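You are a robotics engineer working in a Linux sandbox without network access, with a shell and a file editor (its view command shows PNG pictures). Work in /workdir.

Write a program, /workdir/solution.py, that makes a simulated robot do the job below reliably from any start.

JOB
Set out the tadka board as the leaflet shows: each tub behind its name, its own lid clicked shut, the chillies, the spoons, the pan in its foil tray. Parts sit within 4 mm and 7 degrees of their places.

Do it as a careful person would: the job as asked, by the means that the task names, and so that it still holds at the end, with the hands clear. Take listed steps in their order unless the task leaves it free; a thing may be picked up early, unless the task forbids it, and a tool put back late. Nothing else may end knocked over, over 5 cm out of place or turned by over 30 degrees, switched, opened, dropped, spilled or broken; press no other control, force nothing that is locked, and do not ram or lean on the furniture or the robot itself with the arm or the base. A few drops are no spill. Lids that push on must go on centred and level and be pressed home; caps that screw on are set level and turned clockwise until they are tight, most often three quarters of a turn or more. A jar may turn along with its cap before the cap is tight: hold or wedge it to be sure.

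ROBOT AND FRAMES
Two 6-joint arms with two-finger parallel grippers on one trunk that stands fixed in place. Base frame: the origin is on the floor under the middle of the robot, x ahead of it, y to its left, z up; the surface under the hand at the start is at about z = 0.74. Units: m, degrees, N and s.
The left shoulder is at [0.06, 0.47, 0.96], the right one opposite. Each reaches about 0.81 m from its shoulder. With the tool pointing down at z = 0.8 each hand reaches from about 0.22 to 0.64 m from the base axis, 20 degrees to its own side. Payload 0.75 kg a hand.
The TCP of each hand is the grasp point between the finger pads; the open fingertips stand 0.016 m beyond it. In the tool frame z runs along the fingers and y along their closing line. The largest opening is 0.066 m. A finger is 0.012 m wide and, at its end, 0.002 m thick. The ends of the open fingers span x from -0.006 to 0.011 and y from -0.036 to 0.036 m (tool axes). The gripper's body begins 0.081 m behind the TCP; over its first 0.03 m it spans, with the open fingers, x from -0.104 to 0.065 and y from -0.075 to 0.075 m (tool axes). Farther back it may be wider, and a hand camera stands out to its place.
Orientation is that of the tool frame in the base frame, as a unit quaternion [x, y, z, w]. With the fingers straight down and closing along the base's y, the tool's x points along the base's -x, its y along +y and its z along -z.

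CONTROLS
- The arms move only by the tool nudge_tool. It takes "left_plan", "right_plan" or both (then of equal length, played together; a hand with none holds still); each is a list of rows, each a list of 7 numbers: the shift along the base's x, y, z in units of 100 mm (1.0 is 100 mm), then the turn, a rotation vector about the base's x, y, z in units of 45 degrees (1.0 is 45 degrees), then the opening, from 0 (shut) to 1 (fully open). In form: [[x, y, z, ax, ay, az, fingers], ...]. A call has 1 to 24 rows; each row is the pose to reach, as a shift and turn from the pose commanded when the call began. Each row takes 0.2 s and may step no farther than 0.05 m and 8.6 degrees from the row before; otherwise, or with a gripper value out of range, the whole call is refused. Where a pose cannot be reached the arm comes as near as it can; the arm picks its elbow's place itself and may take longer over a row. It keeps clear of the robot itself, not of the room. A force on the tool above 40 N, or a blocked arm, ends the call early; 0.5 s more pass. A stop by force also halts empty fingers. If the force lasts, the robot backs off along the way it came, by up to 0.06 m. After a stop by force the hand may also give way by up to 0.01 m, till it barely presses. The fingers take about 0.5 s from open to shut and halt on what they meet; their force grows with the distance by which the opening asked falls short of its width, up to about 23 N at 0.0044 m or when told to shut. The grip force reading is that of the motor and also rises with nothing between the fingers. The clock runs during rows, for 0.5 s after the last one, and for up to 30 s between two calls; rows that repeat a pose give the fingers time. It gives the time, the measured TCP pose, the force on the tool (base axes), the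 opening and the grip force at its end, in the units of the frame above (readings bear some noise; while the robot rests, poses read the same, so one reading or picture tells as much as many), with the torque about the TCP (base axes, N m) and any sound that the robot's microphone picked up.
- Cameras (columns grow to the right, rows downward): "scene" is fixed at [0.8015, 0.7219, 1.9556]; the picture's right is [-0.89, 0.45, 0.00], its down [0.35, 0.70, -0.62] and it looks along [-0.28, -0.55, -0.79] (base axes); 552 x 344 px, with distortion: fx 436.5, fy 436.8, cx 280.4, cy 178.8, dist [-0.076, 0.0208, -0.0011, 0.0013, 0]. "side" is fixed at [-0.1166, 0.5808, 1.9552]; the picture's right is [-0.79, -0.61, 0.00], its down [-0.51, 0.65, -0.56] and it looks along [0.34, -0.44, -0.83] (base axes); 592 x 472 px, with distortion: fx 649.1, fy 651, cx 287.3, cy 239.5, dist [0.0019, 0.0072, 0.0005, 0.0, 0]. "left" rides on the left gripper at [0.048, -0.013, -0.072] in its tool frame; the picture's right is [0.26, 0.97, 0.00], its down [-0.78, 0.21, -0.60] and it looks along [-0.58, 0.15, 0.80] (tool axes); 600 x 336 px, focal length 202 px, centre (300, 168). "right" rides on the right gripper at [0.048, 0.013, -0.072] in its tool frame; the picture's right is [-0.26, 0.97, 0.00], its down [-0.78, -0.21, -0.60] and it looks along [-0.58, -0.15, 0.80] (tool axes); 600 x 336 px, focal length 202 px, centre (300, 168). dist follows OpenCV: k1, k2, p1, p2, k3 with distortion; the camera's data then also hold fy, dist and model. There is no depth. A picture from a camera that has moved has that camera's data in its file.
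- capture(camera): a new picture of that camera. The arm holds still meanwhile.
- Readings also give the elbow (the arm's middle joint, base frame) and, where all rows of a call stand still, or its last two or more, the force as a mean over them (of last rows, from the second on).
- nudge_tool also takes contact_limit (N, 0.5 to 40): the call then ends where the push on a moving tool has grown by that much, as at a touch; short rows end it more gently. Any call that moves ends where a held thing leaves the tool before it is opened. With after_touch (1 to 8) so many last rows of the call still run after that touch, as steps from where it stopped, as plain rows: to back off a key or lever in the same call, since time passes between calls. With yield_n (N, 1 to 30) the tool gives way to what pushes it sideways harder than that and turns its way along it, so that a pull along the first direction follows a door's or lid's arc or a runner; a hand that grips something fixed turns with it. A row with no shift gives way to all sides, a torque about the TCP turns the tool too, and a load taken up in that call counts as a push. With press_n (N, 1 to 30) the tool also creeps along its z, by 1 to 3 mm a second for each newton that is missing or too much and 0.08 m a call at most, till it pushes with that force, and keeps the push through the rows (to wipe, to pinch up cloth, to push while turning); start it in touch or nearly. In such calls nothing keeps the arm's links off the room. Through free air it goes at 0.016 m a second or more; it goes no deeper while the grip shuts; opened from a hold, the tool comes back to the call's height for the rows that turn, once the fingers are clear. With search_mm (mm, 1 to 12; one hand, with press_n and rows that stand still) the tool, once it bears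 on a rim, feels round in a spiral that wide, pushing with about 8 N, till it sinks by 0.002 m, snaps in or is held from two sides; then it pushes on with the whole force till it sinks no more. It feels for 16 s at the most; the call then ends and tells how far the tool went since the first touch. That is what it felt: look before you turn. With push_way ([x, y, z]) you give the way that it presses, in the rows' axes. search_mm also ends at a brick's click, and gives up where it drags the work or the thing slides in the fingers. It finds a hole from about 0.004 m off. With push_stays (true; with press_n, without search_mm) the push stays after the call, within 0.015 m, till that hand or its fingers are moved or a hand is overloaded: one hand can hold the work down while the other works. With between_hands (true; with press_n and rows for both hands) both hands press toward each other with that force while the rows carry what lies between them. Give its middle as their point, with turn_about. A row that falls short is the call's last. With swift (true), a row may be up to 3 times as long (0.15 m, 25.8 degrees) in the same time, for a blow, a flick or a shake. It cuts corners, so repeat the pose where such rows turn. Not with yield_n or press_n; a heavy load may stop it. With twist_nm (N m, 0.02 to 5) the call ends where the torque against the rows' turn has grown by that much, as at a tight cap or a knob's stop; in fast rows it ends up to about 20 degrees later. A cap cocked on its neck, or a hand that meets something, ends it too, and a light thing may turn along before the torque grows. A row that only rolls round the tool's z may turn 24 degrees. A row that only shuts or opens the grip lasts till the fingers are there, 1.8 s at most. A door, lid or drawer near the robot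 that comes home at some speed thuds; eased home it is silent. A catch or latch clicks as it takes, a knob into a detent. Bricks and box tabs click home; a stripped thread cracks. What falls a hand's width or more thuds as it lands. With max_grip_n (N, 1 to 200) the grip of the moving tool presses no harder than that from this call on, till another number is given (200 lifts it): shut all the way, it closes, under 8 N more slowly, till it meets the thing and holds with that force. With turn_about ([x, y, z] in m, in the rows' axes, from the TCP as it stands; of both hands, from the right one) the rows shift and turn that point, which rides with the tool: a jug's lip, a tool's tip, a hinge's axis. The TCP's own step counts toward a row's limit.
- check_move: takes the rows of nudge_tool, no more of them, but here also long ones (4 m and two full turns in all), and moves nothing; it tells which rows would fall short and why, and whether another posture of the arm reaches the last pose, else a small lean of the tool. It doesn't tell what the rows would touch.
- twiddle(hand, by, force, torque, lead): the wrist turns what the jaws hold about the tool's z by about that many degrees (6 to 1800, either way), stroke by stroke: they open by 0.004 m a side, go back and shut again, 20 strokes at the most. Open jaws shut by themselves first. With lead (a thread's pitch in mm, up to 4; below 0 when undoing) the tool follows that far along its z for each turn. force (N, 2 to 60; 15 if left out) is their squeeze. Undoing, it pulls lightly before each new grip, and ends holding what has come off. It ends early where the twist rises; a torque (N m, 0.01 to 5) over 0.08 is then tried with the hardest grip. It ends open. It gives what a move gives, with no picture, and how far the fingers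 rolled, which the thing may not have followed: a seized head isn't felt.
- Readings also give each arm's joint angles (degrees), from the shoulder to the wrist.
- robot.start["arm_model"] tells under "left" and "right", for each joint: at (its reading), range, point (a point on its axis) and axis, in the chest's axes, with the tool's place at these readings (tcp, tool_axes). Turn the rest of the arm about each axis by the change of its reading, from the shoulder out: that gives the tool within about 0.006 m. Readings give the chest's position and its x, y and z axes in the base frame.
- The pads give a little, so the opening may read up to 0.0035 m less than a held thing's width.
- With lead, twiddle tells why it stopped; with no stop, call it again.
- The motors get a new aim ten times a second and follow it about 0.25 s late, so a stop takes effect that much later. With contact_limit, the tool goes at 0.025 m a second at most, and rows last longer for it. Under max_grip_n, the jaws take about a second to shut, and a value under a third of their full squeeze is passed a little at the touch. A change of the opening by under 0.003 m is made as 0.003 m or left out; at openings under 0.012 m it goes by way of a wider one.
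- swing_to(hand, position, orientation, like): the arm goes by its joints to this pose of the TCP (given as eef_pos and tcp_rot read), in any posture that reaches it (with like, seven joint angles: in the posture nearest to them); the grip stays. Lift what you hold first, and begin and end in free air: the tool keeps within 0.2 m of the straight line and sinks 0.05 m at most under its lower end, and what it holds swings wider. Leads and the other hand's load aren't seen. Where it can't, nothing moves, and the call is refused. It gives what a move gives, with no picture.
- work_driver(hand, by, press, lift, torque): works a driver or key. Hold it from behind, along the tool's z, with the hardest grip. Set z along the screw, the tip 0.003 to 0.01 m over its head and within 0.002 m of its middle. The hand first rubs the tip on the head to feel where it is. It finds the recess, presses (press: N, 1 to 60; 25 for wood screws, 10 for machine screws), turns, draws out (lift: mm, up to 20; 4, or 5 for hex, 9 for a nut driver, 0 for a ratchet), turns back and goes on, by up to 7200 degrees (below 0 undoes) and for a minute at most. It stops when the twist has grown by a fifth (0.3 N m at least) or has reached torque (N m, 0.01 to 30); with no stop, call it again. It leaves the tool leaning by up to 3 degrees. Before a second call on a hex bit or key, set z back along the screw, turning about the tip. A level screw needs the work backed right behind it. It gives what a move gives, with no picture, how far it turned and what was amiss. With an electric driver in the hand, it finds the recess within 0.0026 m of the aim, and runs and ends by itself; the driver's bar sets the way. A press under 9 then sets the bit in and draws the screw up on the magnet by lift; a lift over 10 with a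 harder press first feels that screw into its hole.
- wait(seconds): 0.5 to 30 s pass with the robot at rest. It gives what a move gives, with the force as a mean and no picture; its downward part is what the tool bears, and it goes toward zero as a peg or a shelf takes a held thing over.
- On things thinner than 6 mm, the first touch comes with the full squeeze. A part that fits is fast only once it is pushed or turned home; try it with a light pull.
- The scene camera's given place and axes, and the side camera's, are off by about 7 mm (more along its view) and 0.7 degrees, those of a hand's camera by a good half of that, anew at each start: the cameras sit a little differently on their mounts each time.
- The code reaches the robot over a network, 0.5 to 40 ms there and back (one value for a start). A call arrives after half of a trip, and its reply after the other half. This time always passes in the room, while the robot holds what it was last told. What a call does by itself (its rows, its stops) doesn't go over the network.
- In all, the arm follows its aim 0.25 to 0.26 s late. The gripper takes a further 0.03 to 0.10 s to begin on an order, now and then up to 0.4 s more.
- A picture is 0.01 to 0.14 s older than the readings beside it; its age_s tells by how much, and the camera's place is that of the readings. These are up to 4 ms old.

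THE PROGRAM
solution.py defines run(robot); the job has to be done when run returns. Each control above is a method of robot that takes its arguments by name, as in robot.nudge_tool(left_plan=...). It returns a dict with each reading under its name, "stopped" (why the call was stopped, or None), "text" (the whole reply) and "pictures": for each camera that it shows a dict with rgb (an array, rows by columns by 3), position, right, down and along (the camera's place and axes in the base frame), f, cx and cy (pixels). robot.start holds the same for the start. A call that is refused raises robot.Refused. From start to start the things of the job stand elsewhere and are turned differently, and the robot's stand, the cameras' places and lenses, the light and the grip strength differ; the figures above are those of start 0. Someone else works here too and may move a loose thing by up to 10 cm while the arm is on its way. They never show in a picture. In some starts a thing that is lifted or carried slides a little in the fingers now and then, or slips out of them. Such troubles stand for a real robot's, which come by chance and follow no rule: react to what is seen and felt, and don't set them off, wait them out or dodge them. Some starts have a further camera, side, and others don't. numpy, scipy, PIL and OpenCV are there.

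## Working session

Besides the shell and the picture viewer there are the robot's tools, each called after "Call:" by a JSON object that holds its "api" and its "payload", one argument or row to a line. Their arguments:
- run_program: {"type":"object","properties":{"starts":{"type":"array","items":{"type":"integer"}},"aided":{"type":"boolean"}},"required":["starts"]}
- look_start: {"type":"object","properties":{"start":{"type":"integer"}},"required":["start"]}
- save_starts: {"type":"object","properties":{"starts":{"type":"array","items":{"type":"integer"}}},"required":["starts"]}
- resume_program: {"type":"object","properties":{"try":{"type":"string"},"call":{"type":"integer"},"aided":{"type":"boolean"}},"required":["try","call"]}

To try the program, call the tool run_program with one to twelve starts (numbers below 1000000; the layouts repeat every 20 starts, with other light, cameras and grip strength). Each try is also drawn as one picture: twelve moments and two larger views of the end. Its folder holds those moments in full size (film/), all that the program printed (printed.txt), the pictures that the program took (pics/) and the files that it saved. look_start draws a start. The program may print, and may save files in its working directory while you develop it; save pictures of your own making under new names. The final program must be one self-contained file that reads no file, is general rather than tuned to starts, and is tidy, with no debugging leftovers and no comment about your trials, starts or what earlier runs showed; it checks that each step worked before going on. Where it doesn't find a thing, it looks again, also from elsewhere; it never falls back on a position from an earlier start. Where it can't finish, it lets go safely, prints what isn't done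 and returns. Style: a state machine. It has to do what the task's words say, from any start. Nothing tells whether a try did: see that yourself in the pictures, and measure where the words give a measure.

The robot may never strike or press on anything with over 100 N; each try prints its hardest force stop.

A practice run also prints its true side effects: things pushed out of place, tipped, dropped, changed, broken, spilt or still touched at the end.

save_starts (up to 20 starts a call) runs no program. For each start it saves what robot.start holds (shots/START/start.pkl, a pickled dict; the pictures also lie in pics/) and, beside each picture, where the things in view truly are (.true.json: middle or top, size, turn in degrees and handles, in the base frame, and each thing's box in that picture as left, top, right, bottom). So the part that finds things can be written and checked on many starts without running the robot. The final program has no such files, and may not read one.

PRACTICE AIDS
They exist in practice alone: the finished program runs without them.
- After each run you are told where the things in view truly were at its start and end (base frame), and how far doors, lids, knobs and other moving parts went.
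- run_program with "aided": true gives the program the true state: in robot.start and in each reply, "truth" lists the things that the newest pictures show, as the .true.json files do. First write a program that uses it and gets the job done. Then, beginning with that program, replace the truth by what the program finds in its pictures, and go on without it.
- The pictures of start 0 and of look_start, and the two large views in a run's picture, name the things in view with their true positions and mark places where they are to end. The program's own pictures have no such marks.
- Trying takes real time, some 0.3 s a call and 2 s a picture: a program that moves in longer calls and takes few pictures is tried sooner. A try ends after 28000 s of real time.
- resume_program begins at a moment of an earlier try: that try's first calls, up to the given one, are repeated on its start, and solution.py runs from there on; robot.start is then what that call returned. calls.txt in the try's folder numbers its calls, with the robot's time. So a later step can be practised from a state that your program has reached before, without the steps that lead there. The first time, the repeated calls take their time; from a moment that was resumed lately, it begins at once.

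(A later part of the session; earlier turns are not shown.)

```bash
cd /workdir; for s in 124 132; do echo "== $s"; sed -n '/foil tray/,$p' runs/077_start$s/log.txt | grep -v "POKES (" | cut -c1-200 | head -70; done; cat src/45_scene.py
```

```text
== 124
PLAN foil tray #898 t1406
  left head 112->46 lean 20 off 0mm 22d cpu 2.4
APPROACH foil tray #898 t1406
  refit foil tray p253 ok 0.79/341 change r[ 0. -0.  0.] s[ 0.3 -0.   0.7] 
GRASP foil tray #904 t1421
  nip 4.7/0.4 4.1/1.2 4.3/0.4 4.0/1.1 4.0/0.7 4.3/1.0 4.5/0.6 4.0/1.7 4.1/0.4 4.0/2.1 4.1/1.0 3.1/20.6
  w 2.9 g 21.1
CARRY foil tray #932 t1462
SET_DOWN foil tray #933 t1466
  held p254 0.96/45 r[-3.9 -1.7  1.4] s[1.1 0.9 0.2] w 2.9 board 0.95/55 
  held p255 0.98/46 r[-4.3 -3.3  1.5] s[-3.3 -0.2  3.6] w 2.9 board 0.93/57 
  held p256 0.96/47 r[-4.4 -2.9  1.6] s[-3.5 -0.2  3.2] w 2.9 board 0.96/54 
  lower [0. 0.] -> 1.5 r[-0.1 -0.1  0. ] s[ 0.1 -0.5  0.5] [-1.0, 1.7, 0.4]
  POKES now 6/5y16
CHECK foil tray #943 t1474
  refit foil tray p259 ok 0.52/283 0.59/287 0.51/251 0.54/288 0.51/294 0.55/293 0.58/247 0.55/276 0.51/284 0.60/292 0.49/238 0.47/259 0.53/283 0.55/282 0.68/238 0.54/254 0.53/269 0.56/282 0.56/227 0.4
PLAN pan #950 t1486
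  left head -85->-179 lean 10 off 0mm 0d cpu 0.2
APPROACH pan #950 t1486
  refit pan p262 ok 0.89/353 change r[ 0.   0.  -1.2] s[ 1.6 -1.5  0.6] 
GRASP pan #956 t1500
  w 21.6 g 20.8
CARRY pan #960 t1506
SET_DOWN pan #961 t1511
  held p263 0.87/63 r[-0.3  0.9  0.4] s[-0.7 -0.4  1. ] w 21.6 board 0.97/69 
  held p264 0.84/63 r[-0.3  0.9  0.4] s[-0.7 -0.4  1.1] w 21.6 board 0.95/74 
  lower [0. 0.] -> 2.3 r[-0.5 -0.3  0. ] s[ 1.4 -2.2  4.3] [-1.2, 0.8, 5.6]
CHECK pan #971 t1520
  refit pan p267 ok 0.88/289 change r[-2.6  2.1 -1.1] s[ 3.  -2.   1.4] miss r[-2.1 -2.6 -1.1] s[2.1 2.9 1.4] 
PLAN pan #977 t1530
  left head -180->-179 lean 12 off 0mm 0d cpu 0.1
APPROACH pan #977 t1530
  refit pan p270 ok 0.89/291 change r[-0.1  0.1 -0. ] s[-0.   0.1  0.3] miss r[-2.2 -2.6 -1.2] s[2.  2.9 1.7] 
GRASP pan #984 t1545
  w 21.6 g 21.3
CARRY pan #988 t1550
SET_DOWN pan #989 t1552
  held p271 0.89/63 r[-0.4  0.7  0.4] s[-0.1 -0.4  0.6] w 21.6 board 0.96/72 
  held p272 0.84/63 r[-0.4  0.6  0.4] s[-0.1 -0.4  0.6] w 21.6 board 0.96/73 
  lower [0. 0.] -> 3.4 r[-0.5 -0.4  0. ] s[ 1.  -1.5  5.4] [-2.4, 1.6, 5.0]
CHECK pan #1001 t1563
  refit pan p275 ok 0.85/286 change r[-2.3  2.  -0.7] s[ 2.  -1.7  1.7] miss r[-2.1 -2.2 -0.7] s[1.7 2.  1.7] 
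PLAN pan #1007 t1572
  left head -180->-179 lean 12 off 0mm 0d cpu 0.1
APPROACH pan #1007 t1572
  refit pan p278 ok 0.90/288 change r[-0.   0.2 -0.1] s[0.1 0.1 0.2] miss r[-2.3 -2.3 -0.8] s[1.7 2.  2. ] 
GRASP pan #1014 t1588
  w 21.6 g 20.8
CARRY pan #1018 t1593
SET_DOWN pan #1019 t1595
  held p279 0.87/63 r[-0.4  0.   0.1] s[ 0.  -0.5  0.2] w 21.6 board 0.97/77 
  held p280 0.88/64 r[-0.4 -0.   0.1] s[-0.  -0.4  0.3] w 21.6 board 0.96/78 
  lower [0. 0.] -> 4.2 r[-0.4 -0.3  0.3] s[-0.2  0.4  6.2] [-0.5, 1.1, 4.3]
CHECK pan #1030 t1604
  refit pan p283 ok 0.88/285 change r[-2.   2.   0.1] s[-0.2  0.6  1.9] miss r[-2.1 -2.   0.1] s[-0.6 -0.2  1.9] 
INSPECT  #1036 t1613
  refit pan p287 ok 0.90/210 change r[-1.   1.3  0.7] s[-0.8 -0.1  1. ] miss r[-3.3 -3.   0.9] s[-0.5 -0.9  2.9] 
  refit yellow lid p287 ok 0.76/50 change r[-0. -0.  0.] s[-0.6 -0.9  0.7] miss r[  0.  -0. -45.] s[-0.3  1.6 -1.9] 
  label 2.0 True
  refit green lid p287 ok 0.87/107 change r[-0.  0. -0.] s[-0.6 -0.9  0.6] miss r[-0. -0. 45.] s[ 0.1  1.7 -0.8] 
  label 1.0 True
  refit red lid p287 ok 0.84/98 change r[-0. -0. -0.] s[-0.9 -0.   0.5] miss r[  0.  -0. -45.] s[ 0.6  0.1 -0.7] 
  label -3.0 True
  refit black lid p287 ok 0.84/88 change r[-0. -0. -0.] s[-0.3 -0.3  0.5] miss r[  0.  -0. -45.] s[-0.4  1.6 -1.3] 
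  label -1.0 True
  refit white lid p287 ok 0.92/48 change r[ 0. -0. -0.] s[-0.7  0.2  0.4] miss r[  0.   0. -45.] s[-0.3 -0.7  0.6] 
  label 0.0 True
  refit blue lid p287 ok 1.00/97 change r[ 0. -0. -0.] s[-0.5 -0.1 -0. ] miss r[  0.   0. -45.] s[ 0.4 -1.1 -0.3] 
  label 2.0 True
  refit left chilli p287 ok 0.69/146 0.73/142 0.70/141 0.70/142 0.75/142 0.74/139 0.67/144 0.73/143 change r[ 0.  0. -1.] s[ 1.   0.6 -0.1] miss r[-0.   0.  -0.8] s[ 0.4 -1.1 -0.4] 
== 132
PLAN foil tray #605 t814
  left head 22->-135 lean 20 off 0mm 67d cpu 2.2
APPROACH foil tray #605 t814
  refit foil tray p128 ok 0.70/383 change r[ 0. -0. -0.] s[0.4 0.1 0.6] 
GRASP foil tray #611 t825
  nip 4.8/0.2 4.3/1.9 4.3/0.2 4.1/1.8 4.1/2.0 4.3/0.1 4.8/0.4 4.8/0.0 4.8/0.2 4.8/0.1 4.3/1.8 4.3/0.4 4.8/0.0 4.1/1.9 4.1/2.4
  w 24.0 g 0.0
PLAN foil tray #648 t868
  left head 120->45 lean 20 off 0mm 22d cpu 2.0
APPROACH foil tray #648 t868
  refit foil tray p131 ok 0.76/344 change r[ 0. -0. -0.] s[-0.9 -1.5  0.7] 
GRASP foil tray #654 t881
  nip 4.1/0.2 4.1/0.0 4.1/0.5 3.8/0.6 3.6/1.8 3.6/0.7 3.6/0.9 3.6/1.8 3.4/2.1 3.4/0.8 3.6/1.3 3.6/0.7 3.6/1.3 3.6/0.8 3.6/2.5
  w 24.5 g 0.1
PLAN foil tray #689 t919
  left head 15->-135 lean 20 off 0mm 45d cpu 2.1
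APPROACH foil tray #689 t919
  refit foil tray p134 ok 0.73/385 change r[ 0. -0. -0.] s[-0.4 -1.2  0.1] 
GRASP foil tray #696 t934
  nip 4.6/0.4 5.0/0.0 4.1/0.0 4.3/0.1 3.6/1.3 3.8/1.1 3.8/0.6 3.6/1.1 4.3/0.1 3.6/1.6 3.6/1.3 3.6/0.4 4.3/0.1 3.6/1.9 3.4/2.6
  w 24.5 g 0.1
PLAN foil tray #731 t978
  left head -113->-135 lean 20 off 0mm 90d cpu 2.2
APPROACH foil tray #731 t978
  refit foil tray p137 ok 0.77/385 change r[-0. -0. -0.] s[ 0.8  0.1 -0.3] 
GRASP foil tray #738 t994
  nip 4.3/1.4 4.8/0.2 4.8/0.7 4.3/1.3 4.6/0.2 5.0/0.1 4.3/0.8 4.6/0.1 4.3/0.6 4.6/0.0 4.3/1.9 4.3/0.6 4.8/0.0 4.1/1.9 4.3/0.6 4.8/0.1 4.3/1.4 3.1/22.9
  w 2.9 g 22.0
CARRY foil tray #778 t1043
SET_DOWN foil tray #779 t1048
  held p138 0.88/66 r[ 4.6 -1.7 -1.6] s[-1.5 -0.5 -0.8] w 2.9 board 0.93/27 
  held p139 0.88/66 r[ 2.8 -1.5 -1. ] s[-0.3  0.5  1.8] w 2.9 board 0.96/27 
  lower [0. 0.] -> 0.9 r[-0.2 -0.  -0.1] s[ 1.4 -1.2 -0.1] [0.8, -0.5, 0.7]
  POKES now 6/5y3
CHECK foil tray #787 t1055
  refit foil tray p142 ok 0.54/321 0.54/321 0.55/289 0.51/306 0.50/314 0.54/322 0.54/278 0.49/315 0.46/321 0.50/323 0.60/273 0.57/297 0.51/311 0.54/316 0.49/275 0.52/291 0.56/308 0.52/312 0.75/260 0.6
PLAN foil tray #793 t1063
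  left head 67->46 lean 26 off 0mm 23d cpu 2.1
APPROACH foil tray #793 t1063
  refit foil tray p145 ok 0.44/274 0.46/284 0.47/285 0.52/241 0.53/269 0.44/286 0.49/289 0.47/236 0.47/264 0.47/283 0.49/279 0.66/235 0.62/242 0.52/269 0.50/283 0.48/233 0.44/245 0.49/282 0.52/282 0.6
GRASP foil tray #799 t1078
  nip 5.5/0.2 4.8/0.7 5.0/0.0 4.6/1.5 4.8/1.5 5.5/0.3 4.3/0.0 4.8/0.4 4.3/1.2 4.6/0.3 3.8/1.2 3.8/1.0 3.6/1.1 3.6/1.7 4.3/0.6 3.6/2.4
  w 24.5 g 0.1
PLAN foil tray #836 t1121
  left head 75->46 lean 26 off 0mm 23d cpu 2.3
APPROACH foil tray #836 t1121
  refit foil tray p148 ok 0.50/278 0.52/282 0.49/289 0.51/252 0.48/276 0.50/290 0.49/293 0.55/249 0.54/255 0.51/282 0.51/280 0.51/233 0.50/253 0.47/274 0.49/282 0.54/241 0.50/242 0.50/282 0.53/280 0.4
GRASP foil tray #843 t1139
  nip 5.8/1.0 5.5/0.8 5.3/0.8 5.0/0.6 4.8/1.4 4.8/2.5 5.5/0.1 4.8/1.9 5.3/0.2 4.8/1.5 5.5/0.0 5.0/1.2 4.8/1.5 4.8/1.8 4.8/1.5 4.8/2.0 5.5/0.0 4.3/1.5 4.3/1.8 4.3/2.9
  w 24.2 g 0.0
PLAN foil tray #888 t1191
  left head -96->-134 lean 16 off 0mm 23d cpu 2.0
APPROACH foil tray #888 t1191
  refit foil tray p151 ok 0.52/306 0.57/305 0.51/313 0.57/266 0.53/289 0.54/308 0.56/310 0.63/269 0.60/290 0.52/295 0.52/299 0.52/254 0.52/278 0.56/298 0.58/306 0.57/256 0.51/262 0.54/295 0.54/304 0.4
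  POKES now 1/0y11
CHECK foil tray #895 t1208
  refit foil tray p154 ok 0.61/305 0.57/306 0.47/307 0.52/265 0.50/286 0.53/308 0.45/314 0.55/267 0.55/284 0.49/298 0.47/297 0.54/254 0.50/282 0.49/298 0.54/310 0.51/258 0.52/261 0.55/295 0.58/308 0.5
COAX foil tray #901 t1217
CHECK foil tray #926 t1254
  refit foil tray p158 ok 0.54/294 0.52/299 0.50/311 0.50/274 0.51/280 0.55/293 0.49/307 0.60/241 0.51/283 0.56/291 0.57/290 0.56/244 0.46/274 0.51/279 0.49/285 0.52/246 0.54/248 0.53/280 0.51/290 0.5
COAX foil tray #932 t1262
CHECK foil tray #958 t1300
  refit foil tray p162 ok 0.55/296 0.51/299 0.49/307 0.49/245 0.52/280 0.51/298 0.47/311 0.56/251 0.53/278 0.52/288 0.57/289 0.52/241 0.49/274 0.52/277 0.48/287 0.52/246 0.47/248 0.57/268 0.56/271 0.5
COAX foil tray #964 t1308
CHECK foil tray #991 t1346
  refit foil tray p166 ok 0.56/291 0.52/301 0.48/308 0.53/245 0.53/284 0.51/295 0.49/310 0.58/250 0.55/280 0.55/286 0.55/289 0.52/244 0.53/275 0.52/282 0.50/284 0.55/246 0.51/246 0.53/270 0.54/273 0.4
COAX foil tray #997 t1355
CHECK foil tray #1023 t1392
  refit foil tray p170 ok 0.54/296 0.53/299 0.50/309 0.58/274 0.48/281 0.48/296 0.53/309 0.54/254 0.50/277 0.52/287 0.54/292 0.58/245 0.48/271 0.48/277 0.54/285 0.55/247 0.51/247 0.59/271 0.58/273 0.5
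COAX foil tray #1029 t1400


TABLE_SOLID = Solid(pose((0.5, 0, 0)), (1.0, 2.0, TABLE))
TRUNK = Solid(pose((0, 0, TABLE)), (0.35, 1.3, 0.095))
SIDE_FENCES = [Solid(pose((0.5, side * 0.76, TABLE)), (1.0, 0.2, 1.0)) for side in SIDES.values()]


class Scene:
    """What is known of the table: the board, the parts in the leaflet's order, and what they came on."""

    def __init__(self, calibration):
        self.calibration = calibration
        self.board, self.holder = Board("tadka board"), Holder("spoon holder")
        self.mats = [Mat("mat of the tubs"), Mat("mat of the pan")]
        self.tubs = [Tub(colour) for colour in WELLS]
        self.lids = [Lid(tub) for tub in self.tubs]
        self.chillies = [Chilli(f"{side} chilli", x) for side, x in zip(("left", "middle", "right"), GROOVES)]
        self.spoons = [Spoon("large spoon", SLOTS[0], 129.7, 20.7, 15.0),
                       Spoon("medium spoon", SLOTS[1], 117.6, 14.4, 10.3),
                       Spoon("small spoon", SLOTS[2], 106.2, 9.0, 6.0)]
        self.foil = Foil()
        self.pan = Pan(self.foil)
        middle_first = self.spoons[1:] + self.spoons[:1]
        self.steps = [self.tubs, self.lids, self.chillies, middle_first, [self.foil], [self.pan]]
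        self.parts = [self.pan, self.foil, *self.tubs, *self.lids, *self.chillies, *self.spoons]
        self.keep_out = [TRUNK, *SIDE_FENCES]

    def loose_solids(self, *but):
        return [solid for thing in (*self.parts, self.holder) if thing not in but for solid in thing.solids()]

    def obstacles(self, *but):
        return self.loose_solids(*but) + self.board.solids()[2:] + self.keep_out

    def supports(self):
        return [TABLE_SOLID, *self.board.solids()[:1], *(solid for mat in self.mats for solid in mat.solids())]

    def blinds(self, thing):
        """What may hide the thing from a camera."""
        return self.loose_solids(thing) + self.board.solids()[::2]

    def on_board(self, place):
        return self.board.solids()[0].distance(place[:3, 3] * (1, 1, 0) + UP * (BOARD_TOP - 0.01)) < 0

    def board_moved(self, place):
        for part in self.parts:
            if part.place is not None and self.board.place is not None and self.on_board(part.place):
                part.place = place @ inverse(self.board.place) @ part.place
        self.board.place = place

    def watch_board(self, view):
        """Learns what the view tells of the board and the arm; tells whether it showed the board."""
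        calibration, board, solids = self.calibration, self.board, self.loose_solids()
        view.camera, fit = calibration.camera(view.hand, view.q), None
        if board.place is not None:
            doubt = 2 * calibration.doubt(view.hand, view.q) + spread(1 * DEG, 4 * MM)
            fit = fit_outline([view], board.shape, board.place, doubt, view.eye, 30, solids, 3)
            if fit.seen < (60 if fit.share > 0.8 else 120 if fit.share > 0.65 else 200):
                return False
        if fit is None or fit.share <= 0.65:
            fit = find(board, [view], [], TABLE_AREA if fit is None else area_round(board.centre, 0.14))
            if fit is None or fit.seen < 200:
                return False
            calibration.loosen_board(0.1, fit.place)
        calibration.learn(view, fit)
        view.camera = calibration.camera(view.hand, view.q)
        self.board_moved(calibration.board)
        return True

    def by_label(self, tub, place, views):
        turn = tub.label_turn(place, views_of(tub, place, views, [], 10), self.blinds(tub))
        return place @ pose(rotation=rot_z(turn))

    def note(self, thing, place, views):
        """Records a fitted place; a tub's turn comes from its label, a standing spoon's from its holder."""
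        if isinstance(thing, Tub):
            place = self.by_label(thing, place, views)
            if self.on_board(place):
                self.lids[self.tubs.index(thing)].goal[:2, 3] = (inverse(self.board.place) @ place)[:2, 3]
        elif isinstance(thing, Lid) and thing.shut:
            tub = thing.base
            under = shifted(tub.place, (place[:3, 3] - tub.place[:3, 3]) * (1, 1, 0))
            turned = self.by_label(tub, under, views)
            tub.place = turned if tub.legible else under
        elif isinstance(thing, Spoon) and clearance(place[:3, 3], self.holder.solids()) < 5 * MM:
            place = spun(place, wrap(2 * (yaw_of(self.holder.place) - yaw_of(place))) / 2, place[:3, 3])
        thing.place = place

    def search(self, thing, views, area):
        solids = self.board.solids() if thing is self.holder else self.blinds(thing)
        fit = find(thing, views, solids, area)
        if fit is not None:
            self.note(thing, fit.place, views)
        if isinstance(thing, Part) and (fit is None or self.on_board(fit.place)):
            found, thing.place = thing.place, self.board.place @ thing.goal
            if not self.refit(thing, views):
                thing.place = found

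    def search_all(self, views):
        """Finds whatever is missing."""
        for part in self.parts:
            if part.place is None:
                self.search(part, views, TABLE_AREA)
        standing = [spoon for spoon in self.spoons if spoon.place is not None and tilt_of(spoon.place) < 20 * DEG]
        for thing, load in ((self.holder, standing), (self.mats[0], self.tubs + self.lids),
                            (self.mats[1], [self.pan, self.foil, *self.chillies, *standing])):
            centres = [part.centre for part in load if part.place is not None and not self.on_board(part.place)]
            if thing.place is None and centres:
                self.search(thing, views, area_round(np.mean(centres, 0), 0.06))

    def fence_off(self):
        """Keeps the hands out of the space behind the work, where the leaflet leans."""
        back = max(apply(thing.place, thing.points)[:, 0].max()
                   for thing in (self.board, *self.parts) if thing.place is not None)
        leaflet = Solid(pose((back + 0.11, 0, TABLE - 0.02), rot_y(18 * DEG)), (0.1, 0.55, 0.45))
        self.keep_out = [TRUNK, *SIDE_FENCES, leaflet]

    def refit(self, thing, views):
        """Fits the thing near its known place, level or else askew; tells whether it is there."""
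        solids, on_board = self.blinds(thing), self.on_board(thing.place)
        leeway = thing.leeway.copy()
        if on_board:
            leeway[5, 5] = (0.6 * MM) ** 2
        fits = [fit_thing(thing, thing.place, views, solids, 20, leeway + SLANT * (on_board and thing.large))]
        fits += [fit_thing(thing, self.board.place @ seat, views, solids, 0, leeway + SLANT)
                 for seat in thing.seats if on_board]
        fit = best_turned(thing, max(fits, key=lambda fit: fit.merit), views, solids)
        if fit.share < 0.7 and (on_board or not thing.accepts(fit)):
            askew = fit_askew(thing, thing.place, views, solids)
            fit = askew if askew.merit > 1.4 * fit.merit and askew.share > 0.65 else fit
        if not thing.accepts(fit):
            return False
        self.note(thing, fit.place, views)
        return True

    def check_neighbours(self, part, view):
        """Brings the things round a part up to date; tells whether none of them is plainly gone."""
        all_there, level = True, spread([0, 0, 4 * DEG], [4 * MM, 4 * MM, 0])
        for thing in (self.holder, *self.parts):
            if thing is part or thing.place is None or self.on_board(thing.place):
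                continue
            if norm(thing.centre - part.centre) < thing.reach + 0.08:
                whole = len(thing.shape(apply(inverse(thing.place), view.eye)))
                fit = fit_thing(thing, thing.place, [view], self.blinds(thing), 14, np.minimum(level, thing.leeway))
                if thing.accepts(fit) and fit.seen > 0.5 * whole:
                    thing.place = fit.place
                elif fit.seen > 0.7 * whole and fit.share < 0.3:
                    thing.lose()
                    all_there = False
        return all_there
```

```bash
cd /workdir; sed -n '/COAX foil tray #1029/,$p' runs/077_start132/log.txt | grep -v "POKES (" | cut -c1-200 | head -24; echo; grep -h "nip" runs/077_start*/log.txt | awk '{print NF-1, $NF}' | tr '\n' ';'; cat dev/util.py; sed -n '/^def fit_thing/,/^def /p;/^def views_of/,/^def /p' src/40_find.py
```

```text
COAX foil tray #1029 t1400
CHECK foil tray #1056 t1439
  refit foil tray p174 ok 0.58/298 0.53/303 0.51/311 0.51/243 0.52/281 0.57/300 0.49/308 0.55/253 0.51/277 0.58/292 0.58/291 0.55/243 0.54/270 0.54/281 0.54/285 0.58/247 0.53/250 0.51/268 0.51/292 0.5
PLAN foil tray #1062 t1447
  left head 69->-134 lean 15 off 0mm 158d cpu 2.7
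APPROACH foil tray #1062 t1447
  refit foil tray p177 ok 0.50/303 0.53/307 0.50/315 0.49/279 0.47/286 0.52/305 0.48/312 0.47/270 0.48/293 0.48/306 0.51/313 0.54/260 0.48/294 0.44/301 0.50/306 0.50/258 0.49/272 0.46/292 0.49/292 0.4
PLAN foil tray #1068 t1464
  left head -158->-134 lean 15 off 0mm 22d cpu 2.9
APPROACH foil tray #1068 t1464
  refit foil tray p180 ok 0.58/314 0.53/317 0.49/320 0.50/280 0.49/290 0.48/319 0.52/333 0.55/262 0.52/292 0.59/316 0.57/316 0.48/264 0.43/276 0.50/310 0.51/316 0.58/260 0.53/276 0.60/297 0.51/303 0.4
GRASP foil tray #1076 t1487
  nip 4.6/0.0 5.0/0.1 4.1/0.3 4.8/0.1 4.1/0.3 4.1/0.1 3.8/0.0 3.8/0.2 3.4/0.8 3.4/0.4 3.1/1.1 3.1/1.1 2.9/1.6 2.9/1.3 3.6/0.4 2.9/1.3 2.6/2.3
  w 1.7 g 0.1
CARRY foil tray #1116 t1533
  !! Setback it has slipped out
RECOVER foil tray #1116 t1533
  LOST foil tray
FIND foil tray #1119 t1536
  refit foil tray p183 ok 0.52/326 0.53/327 0.51/320 0.58/272 0.52/325 0.54/343 0.47/358 0.50/288 0.47/306 0.50/317 0.57/314 0.38/274 0.48/329 0.45/335 0.43/346 0.49/270 0.53/297 0.54/311 0.45/317 0.4
  search foil tray [387.  81. 751.] tilt 4
  missing [] cpu 5
PLAN foil tray #1127 t1553
  left head -111->-134 lean 20 off 0mm 23d cpu 1.8

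15 3.6/2.2;8 2.7/2.8;17 3.6/2.7;17 4.0/2.7;27 2.9/2.1;12 3.1/20.6;15 4.3/2.5;17 2.6/3.2;9 3.7/2.6;9 4.2/2.7;16 2.6/3.7;14 3.2/2.4;12 4.0/2.5;10 2.5/2.5;13 3.7/2.3;26 3.4/2.1;14 2.9/2.3;15 4.1/2.4;15 3.6/2.5;15 3.4/2.6;18 3.1/22.9;16 3.6/2.4;20 4.3/2.9;17 2.6/2.3;13 3.3/2.8;14 4.0/3.1;19 2.5/2.4;12 4.0/3.4;11 2.7/3.3;16 2.7/2.7;import sys,os,glob,json,pickle,subprocess,time
subprocess.run([sys.executable,'/workdir/dev/build.py'])
sys.path.insert(0,'/workdir/dev')
from lib import *
np.set_printoptions(precision=2,suppress=True,linewidth=170)
def shot(s): return pickle.load(open(f'/workdir/shots/{s}/start.pkl','rb'))
def shot_truth(s): return json.load(open(f'/workdir/shots/{s}/pics/000_scene.true.json'))['things']
def cam_pose(c): return pose(c['position'],Rotation.from_matrix(np.array([c['right'],c['down'],c['along']]).T).as_matrix())
def read_pose(h,r): return pose(r[h+'_eef_pos'],Rotation.from_quat(r[h+'_tcp_rot']).as_matrix())
def board_truth(t):
    b=[x for x in t if 'board' in x['name']][0]; return pose([*b['centre'][:2],0.766],rot_z(b['yaw']*DEG))
def captures(run):
    """yields (file, camera name, picture, last readings, truth) for each capture of a run"""
    L=pickle.load(open(f'/workdir/runs/{run}/log.pkl','rb')); fs=[f for f in sorted(glob.glob(f'/workdir/runs/{run}/pics/*.png'),key=lambda f:int(os.path.basename(f).split('_')[0])) if not os.path.basename(f).startswith('000_')]
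    last=L[0][2]; k=0
    for n,a,r in L[1:]:
        if 'left_eef_pos' in r: last=r
        if n=='capture':
            c=a['camera']; p=dict(r['pictures'][c]); f=fs[k]; k+=1; assert c in f,(f,c)
            p['rgb']=cv2.imread(f)[...,::-1].copy(); yield os.path.basename(f)[:-4],c,p,last,r.get('truth')
def save(n,im): cv2.imwrite(f'/workdir/view/{n}.png',np.ascontiguousarray(np.clip(im,0,255).astype(np.uint8)[...,::-1]))
def canvas(view,k=1.5,gamma=1.0):
    im=(255*(view.rgb/255)**gamma).astype(np.uint8); return cv2.resize(im,None,fx=k,fy=k,interpolation=cv2.INTER_CUBIC)
def dots(im,uv,k=1.5,col=(0,255,0),r=1):
    for u in np.atleast_2d(uv): cv2.circle(im,tuple(np.rint((u+.5)*k-.5).astype(int).tolist()),r,col,-1)
def text(im,t,y=14): cv2.putText(im,t,(3,y),0,.45,(0,0,0),3); cv2.putText(im,t,(3,y),0,.45,(255,255,0),1)
def sheet(n,ims,cols):
    H=max(i.shape[0] for i in ims);W=max(i.shape[1] for i in ims)
    ims=[cv2.copyMakeBorder(i,0,H-i.shape[0],0,W-i.shape[1],0) for i in ims]
    while len(ims)%cols: ims.append(np.zeros_like(ims[0]))
    save(n,np.vstack([np.hstack(ims[i:i+cols]) for i in range(0,len(ims),cols)]))
def readq(h,r):
    a=np.radians(r[h+'_joint angles'])[[0,1,3,4,5,6]]
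    return a*[-1,1,1,-1,1,-1] if h=='left' else a
def plot(series,w=300,h=200,title='',ylim=None,marks=True):
    im=np.full((h,w,3),255,np.uint8); cols=[(0,0,255),(255,0,0),(0,160,0),(200,120,0),(150,0,200),(0,0,0)]
    series=[np.c_[np.arange(len(s)),s] if np.ndim(s)==1 else np.array(s) for s in series]; a=np.vstack(series); lo,hi=a.min(0),a.max(0)+1e-9
    if ylim: lo[1],hi[1]=ylim
    for s,c in zip(series,cols):
        p=np.rint(((s-lo)/(hi-lo)*[1,-1]+[0,1])*[w-10,h-24]+[5,18]).astype(np.int32)
        if marks!='only': cv2.polylines(im,[p],False,c)
        if marks:
            for u in p: cv2.circle(im,tuple(u.tolist()),1,c,-1)
    cv2.putText(im,f'{title} [{lo[1]:.2f},{hi[1]:.2f}]',(3,12),0,.4,(0,0,0)); cv2.rectangle(im,(0,0),(w-1,h-1),(180,180,180)); return im
def load_cal(run):
    rec,state,cov,mounts=pickle.load(open(f'/workdir/runs/{run}/rec.pkl','rb'))
    cal=Calibration.__new__(Calibration); cal.state,cal.covariance,cal.mounts=state,cov,mounts; return rec,cal
def refine_shape(items,x0,sd,reaches=(8,6,4,3,2,1.5),thr=.04,quiet=False):
    """items(x) -> list of (view, outline in world, keep-mask or None). Gauss-Newton on edge offsets."""
    x=np.array(x0,float); sd=np.array(sd,float)
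    for reach in reaches:
        base=items(x); J=[];r=[];A=[]
        for v,o,k in base:
            off,ac=find_edges(v,o,reach); ok=np.isfinite(off)&v.shows(v.project(o.points))&(True if k is None else k); A.append((ok,ac,v.project(o.points))); r.append(off[ok])
        r=np.concatenate(r)
        for i in range(len(x)):
            d=np.zeros(len(x)); d[i]=sd[i]*1e-3+1e-12
            J.append(np.concatenate([(((v.project(o.points)-p)*ac).sum(1))[ok] for (v,o,_),(ok,ac,p) in zip(items(x+d),A)])/1e-3)
        J=np.array(J).T; u=(x-x0)/sd; s=np.zeros(len(x)); sc=max(.4,reach/4)
        for _ in range(6):
            e=r-J@s; W=J.T/(1+(e/sc)**2)/(4*sc*sc); H=W@J+np.eye(len(x)); s=np.linalg.solve(H,W@r-u)
        x=x+s*sd
    if not quiet: print('n',len(r),'median |e|',np.median(abs(e)).round(3),'in .8',(abs(e)<.8).mean().round(2))
    return x,np.sqrt(np.diag(np.linalg.inv(H)))*sd
def views(run,tag=None):
    rec,cal=load_cal(run); out=[]
    for r,c in zip(rec,captures(run)):
        if tag is None or r[0]==tag:
            v=View(c[2],cal.camera(r[1],r[2]),r[1],r[2]); v.tool=cal.tool(r[1],r[2]); v.name=c[0]; v.truth=c[4]; cover_fingers(v,v.tool,r[3]); out.append(v)
    return out
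def upright(im): return np.ascontiguousarray(im[::-1,::-1])
def closeup(v,p,size,px=400,gamma=.8,up=UP):
    """a virtual camera aimed at p; returns the picture and a function that projects into it"""
    p=np.array(p,float); z=unit(p-v.eye); x=unit(np.cross(z,up)); y=np.cross(z,x); f=px*norm(p-v.eye)/size; R=np.array([x,y,z]).T
    g=(np.stack(np.meshgrid(np.arange(px),np.arange(px)),-1)-px/2)/f; P=v.eye+np.concatenate([g,np.ones((px,px,1))],-1)@R.T
    im=(255*(v.sample(v.rgb,v.project(P),cv2.INTER_CUBIC,cv2.BORDER_CONSTANT).clip(0,255)/255)**gamma).astype(np.uint8)
    def proj(Q): l=(np.asarray(Q)-v.eye)@R; return l[...,:2]/l[...,2:]*f+px/2
    return im,proj
def planeview(v,T,x0,x1,y0,y1,k=4,gamma=.8,grid=10):
    """the picture laid on the xy plane of T (mm), y up"""
    X,Y=np.meshgrid(np.arange(x0*k,x1*k)/k,np.arange(y1*k,y0*k,-1)/k); P=apply(T,np.stack([X,Y,0*X],-1)*MM)
    im=(255*(np.clip(v.sample(v.rgb,v.project(P),cv2.INTER_CUBIC,cv2.BORDER_CONSTANT),0,255)/255)**gamma).astype(np.uint8)
    if grid:
        o=im.copy()
        for t in range(-400,400,grid):
            c=(255,0,0) if t%50==0 else (0,200,0); cv2.line(o,(int((t-x0)*k),0),(int((t-x0)*k),9999),c); cv2.line(o,(0,int((y1-t)*k)),(9999,int((y1-t)*k)),c)
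        im=cv2.addWeighted(im,.75,o,.25,0)
        for t in range(-400,400,50): cv2.putText(im,str(t),(int((t-x0)*k),12),0,.4,(0,0,255)); cv2.putText(im,str(t),(2,int((y1-t)*k)),0,.4,(0,0,255))
    return im
COL=dict(ghee='yellow',hing='green',cumin='red',mustard='black',garlic='white',turmeric='blue')
def make(name):
    if 'tub' in name: return Tub(COL[name.split()[0]])
    if 'lid' in name: return Lid(Tub(name.split()[0]))
    if 'chilli' in name: return Chilli(name,GROOVES[0])
    if 'spoon' in name: return Spoon(name,*dict(large=(SLOTS[0],129.7,20.7,15),medium=(SLOTS[1],117.6,14.4,10.3),small=(SLOTS[2],106.2,9,6))[name.split()[0]])
    if 'foil' in name: return Foil()
    if 'pan' in name: return Pan(Foil())
def truth_pose(t):
    c=np.array(t['centre']); R=rot_z(t['yaw']*DEG); n=t['name']
    if 'spoon' in n:
        if t['tilt']>45: R=R@rot_x(-t['tilt']*DEG)
        return pose(c-R@[0,t['size'][1]/2-.001,t['size'][2]/2],R)
    return pose(c-R@[.0475 if 'pan' in n else 0,0,t['size'][2]/2],R)
def overlay(v,th,place,size,px=300,solids=()):
    c=apply(place,np.vstack(th.clouds).mean(0) if not isinstance(th,Pan) else [.04,0,.03]); im,proj=closeup(v,c,size,px)
    o=th.shape(apply(inverse(place),v.eye)).placed(place); o=o[v.sees(o.points,solids)]
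    if len(o):
        off,_=find_edges(v,o,1.5)
        for p,e in zip(proj(o.points),off): cv2.circle(im,tuple(np.rint(p).astype(int).tolist()),1,(0,255,0) if abs(e)<.9 else (255,0,255),-1)
    return im
def fit_shape(items,x0,sd,reaches=(6,4,3,2,1.5),thr=.04):
    """items(x) -> list of (view, outline in world); counts may vary with x"""
    x=np.array(x0,float); x0=x.copy(); sd=np.array(sd,float)
    for reach in reaches:
        M=[]
        for v,o in items(x):
            o=o[v.sees(o.points)]; off,ac=find_edges(v,o,reach); ok=np.isfinite(off); M.append((v.project(o.points)+off[:,None]*ac)[ok])
        def res(x):
            r=[]
            for (v,o),m in zip(items(x),M):
                if not len(m): continue
                p,n=v.normals(o); j=((m[:,None]-p)**2).sum(-1).argmin(1); r.append(((m-p[j])*n[j]).sum(1))
            return np.concatenate(r)
        r=res(x); J=np.array([np.clip(res(x-d)-res(x+d),-1,1)/.1 for d in np.diag(sd*.05)]).T
        u=(x-x0)/sd; s=np.zeros(len(x)); sc=max(.4,reach/4)
        for _ in range(6):
            e=r-J@s; W=J.T/(1+(e/sc)**2)/(4*sc*sc); H=W@J+np.eye(len(x)); s=np.linalg.solve(H,W@r-u)
        x=x+s*sd
    print('n',len(r),'median |e|',np.median(abs(e)).round(3),'in .9',(abs(e)<.9).mean().round(2))
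    return x,np.sqrt(np.diag(np.linalg.inv(H)))*sd
def seen_as(v,shape,place): return (v,shape(apply(inverse(place),v.eye)).placed(place))
def near_views(V,p,d,n=9): return sorted([v for v in V if v.shows(v.project(p)) and norm(v.eye-p)<d],key=lambda v:norm(v.eye-p))[:n]
def pics(run,ns,name='p',cols=3,k=1.0,gamma=.8,crop=None):
    C=list(captures(run)); ims=[]
    for n in ns:
        im=upright((255*(C[n-1][2]['rgb']/255)**gamma).astype(np.uint8))
        if crop: im=im[crop[1]:crop[3],crop[0]:crop[2]]
        im=cv2.resize(im,None,fx=k,fy=k,interpolation=cv2.INTER_CUBIC); text(im,str(n)); ims.append(im)
    sheet(name,ims,cols)
_CAP={}
def rec(run):
    """calibrated views of a traced run, numbered from 1 as in log.txt"""
    if len(run)==3: run=os.path.basename(glob.glob(f'/workdir/runs/{run}_*')[0])
    if run not in _CAP: _CAP[run]=(pickle.load(open(f'/workdir/runs/{run}/rec.pkl','rb')),pickle.load(open(f'/workdir/runs/{run}/log.pkl','rb')),[f for f in sorted(glob.glob(f'/workdir/runs/{run}/pics/*.png'),key=lambda f:int(os.path.basename(f).split('_')[0])) if not os.path.basename(f).startswith('000_')])
    return _CAP[run]
def vw(run,n,cal=None):
    R,L,F=rec(run); r=R[n-1]; p=dict(L[r['call']][2]['pictures'][r['hand']]); p['rgb']=cv2.imread(F[n-1-len(R)])[...,::-1].copy()
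    v=View(p,r['camera'] if cal is None else cal.camera(r['hand'],r['q']),r['hand'],r['q']); v.tool=r['tool'] if cal is None else cal.tool(r['hand'],r['q']); v.r=r; v.n=n; v.width=r['width']; cover_fingers(v,v.tool,r['width']); return v
def snap(run,k):
    import io,zlib,lib
    S=pickle.load(open(glob.glob(f'/workdir/runs/{run}*/snap.pkl')[0],'rb')); s=S[k]
    U=type('U',(pickle.Unpickler,),{'persistent_load':lambda s,p: None if p=='@robot' else p[1] if isinstance(p,tuple) else getattr(lib,p)})
    j=Job.__new__(Job); j.__dict__.update(U(io.BytesIO(zlib.decompress(s[3]))).load()); return j
def unroll(v,place,k=2,kz=3,gamma=.7,span=110):
    a=np.arange(-span*k,span*k)/k*DEG-math.pi/2; z=np.arange(44*kz,8*kz,-1)/kz*MM
    P=apply(place,20.75*MM*bearings(a)[None]+z[:,None,None]*UP); im=v.sample(v.rgb,v.project(P),cv2.INTER_CUBIC,cv2.BORDER_CONSTANT)
    ok=((v.eye-P)*(bearings(a)@place[:3,:3].T)[None]).sum(-1)>0; im=im*(ok&v.shows(v.project(P)))[...,None]
    im=(255*(np.clip(im/np.percentile(im.max(2),99),0,1))**gamma).astype(np.uint8)
    for t in(-57,0,57): im[:5,(t+span)*k]=(255,0,255); im[-5:,(t+span)*k]=(255,0,255)
    return im
def tool_at(cal,h,r):
    a=Arm.__new__(Arm); a.hand=h; a.clicked=False; a.read(r); return cal.tool(h,a.q)
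def truth_of(r,name):
    return next((t for t in r.get('truth') or [] if name in t['name']),None)
def views_of(thing, place, views, solids, count):
    """The views that show most of the thing from nearest."""
    points = apply(place, thing.shape(thing.typical_eye).thinned(24).points)
    worth = [view.sees(points, solids).mean() / norm(view.eye - points.mean(0)) for view in views]
    return [views[k] for k in np.argsort(worth)[::-1][:count] if worth[k] > 0.3 / (SIGHT + thing.reach)]


def fit_thing(thing, guess, views, solids, search=0, leeway=None):
def fit_thing(thing, guess, views, solids, search=0, leeway=None):
    """Fits a thing that rests about as guessed."""
    views = views_of(thing, guess, views, solids, 5)
    if not views:
        return Fit(guess, guess[:3, 3])
    return fit_outline(views, thing.shape, guess, thing.leeway if leeway is None else leeway,
                       apply(guess, thing.middle), search, solids, tries=2)


def fit_askew(thing, guess, views, solids):
```

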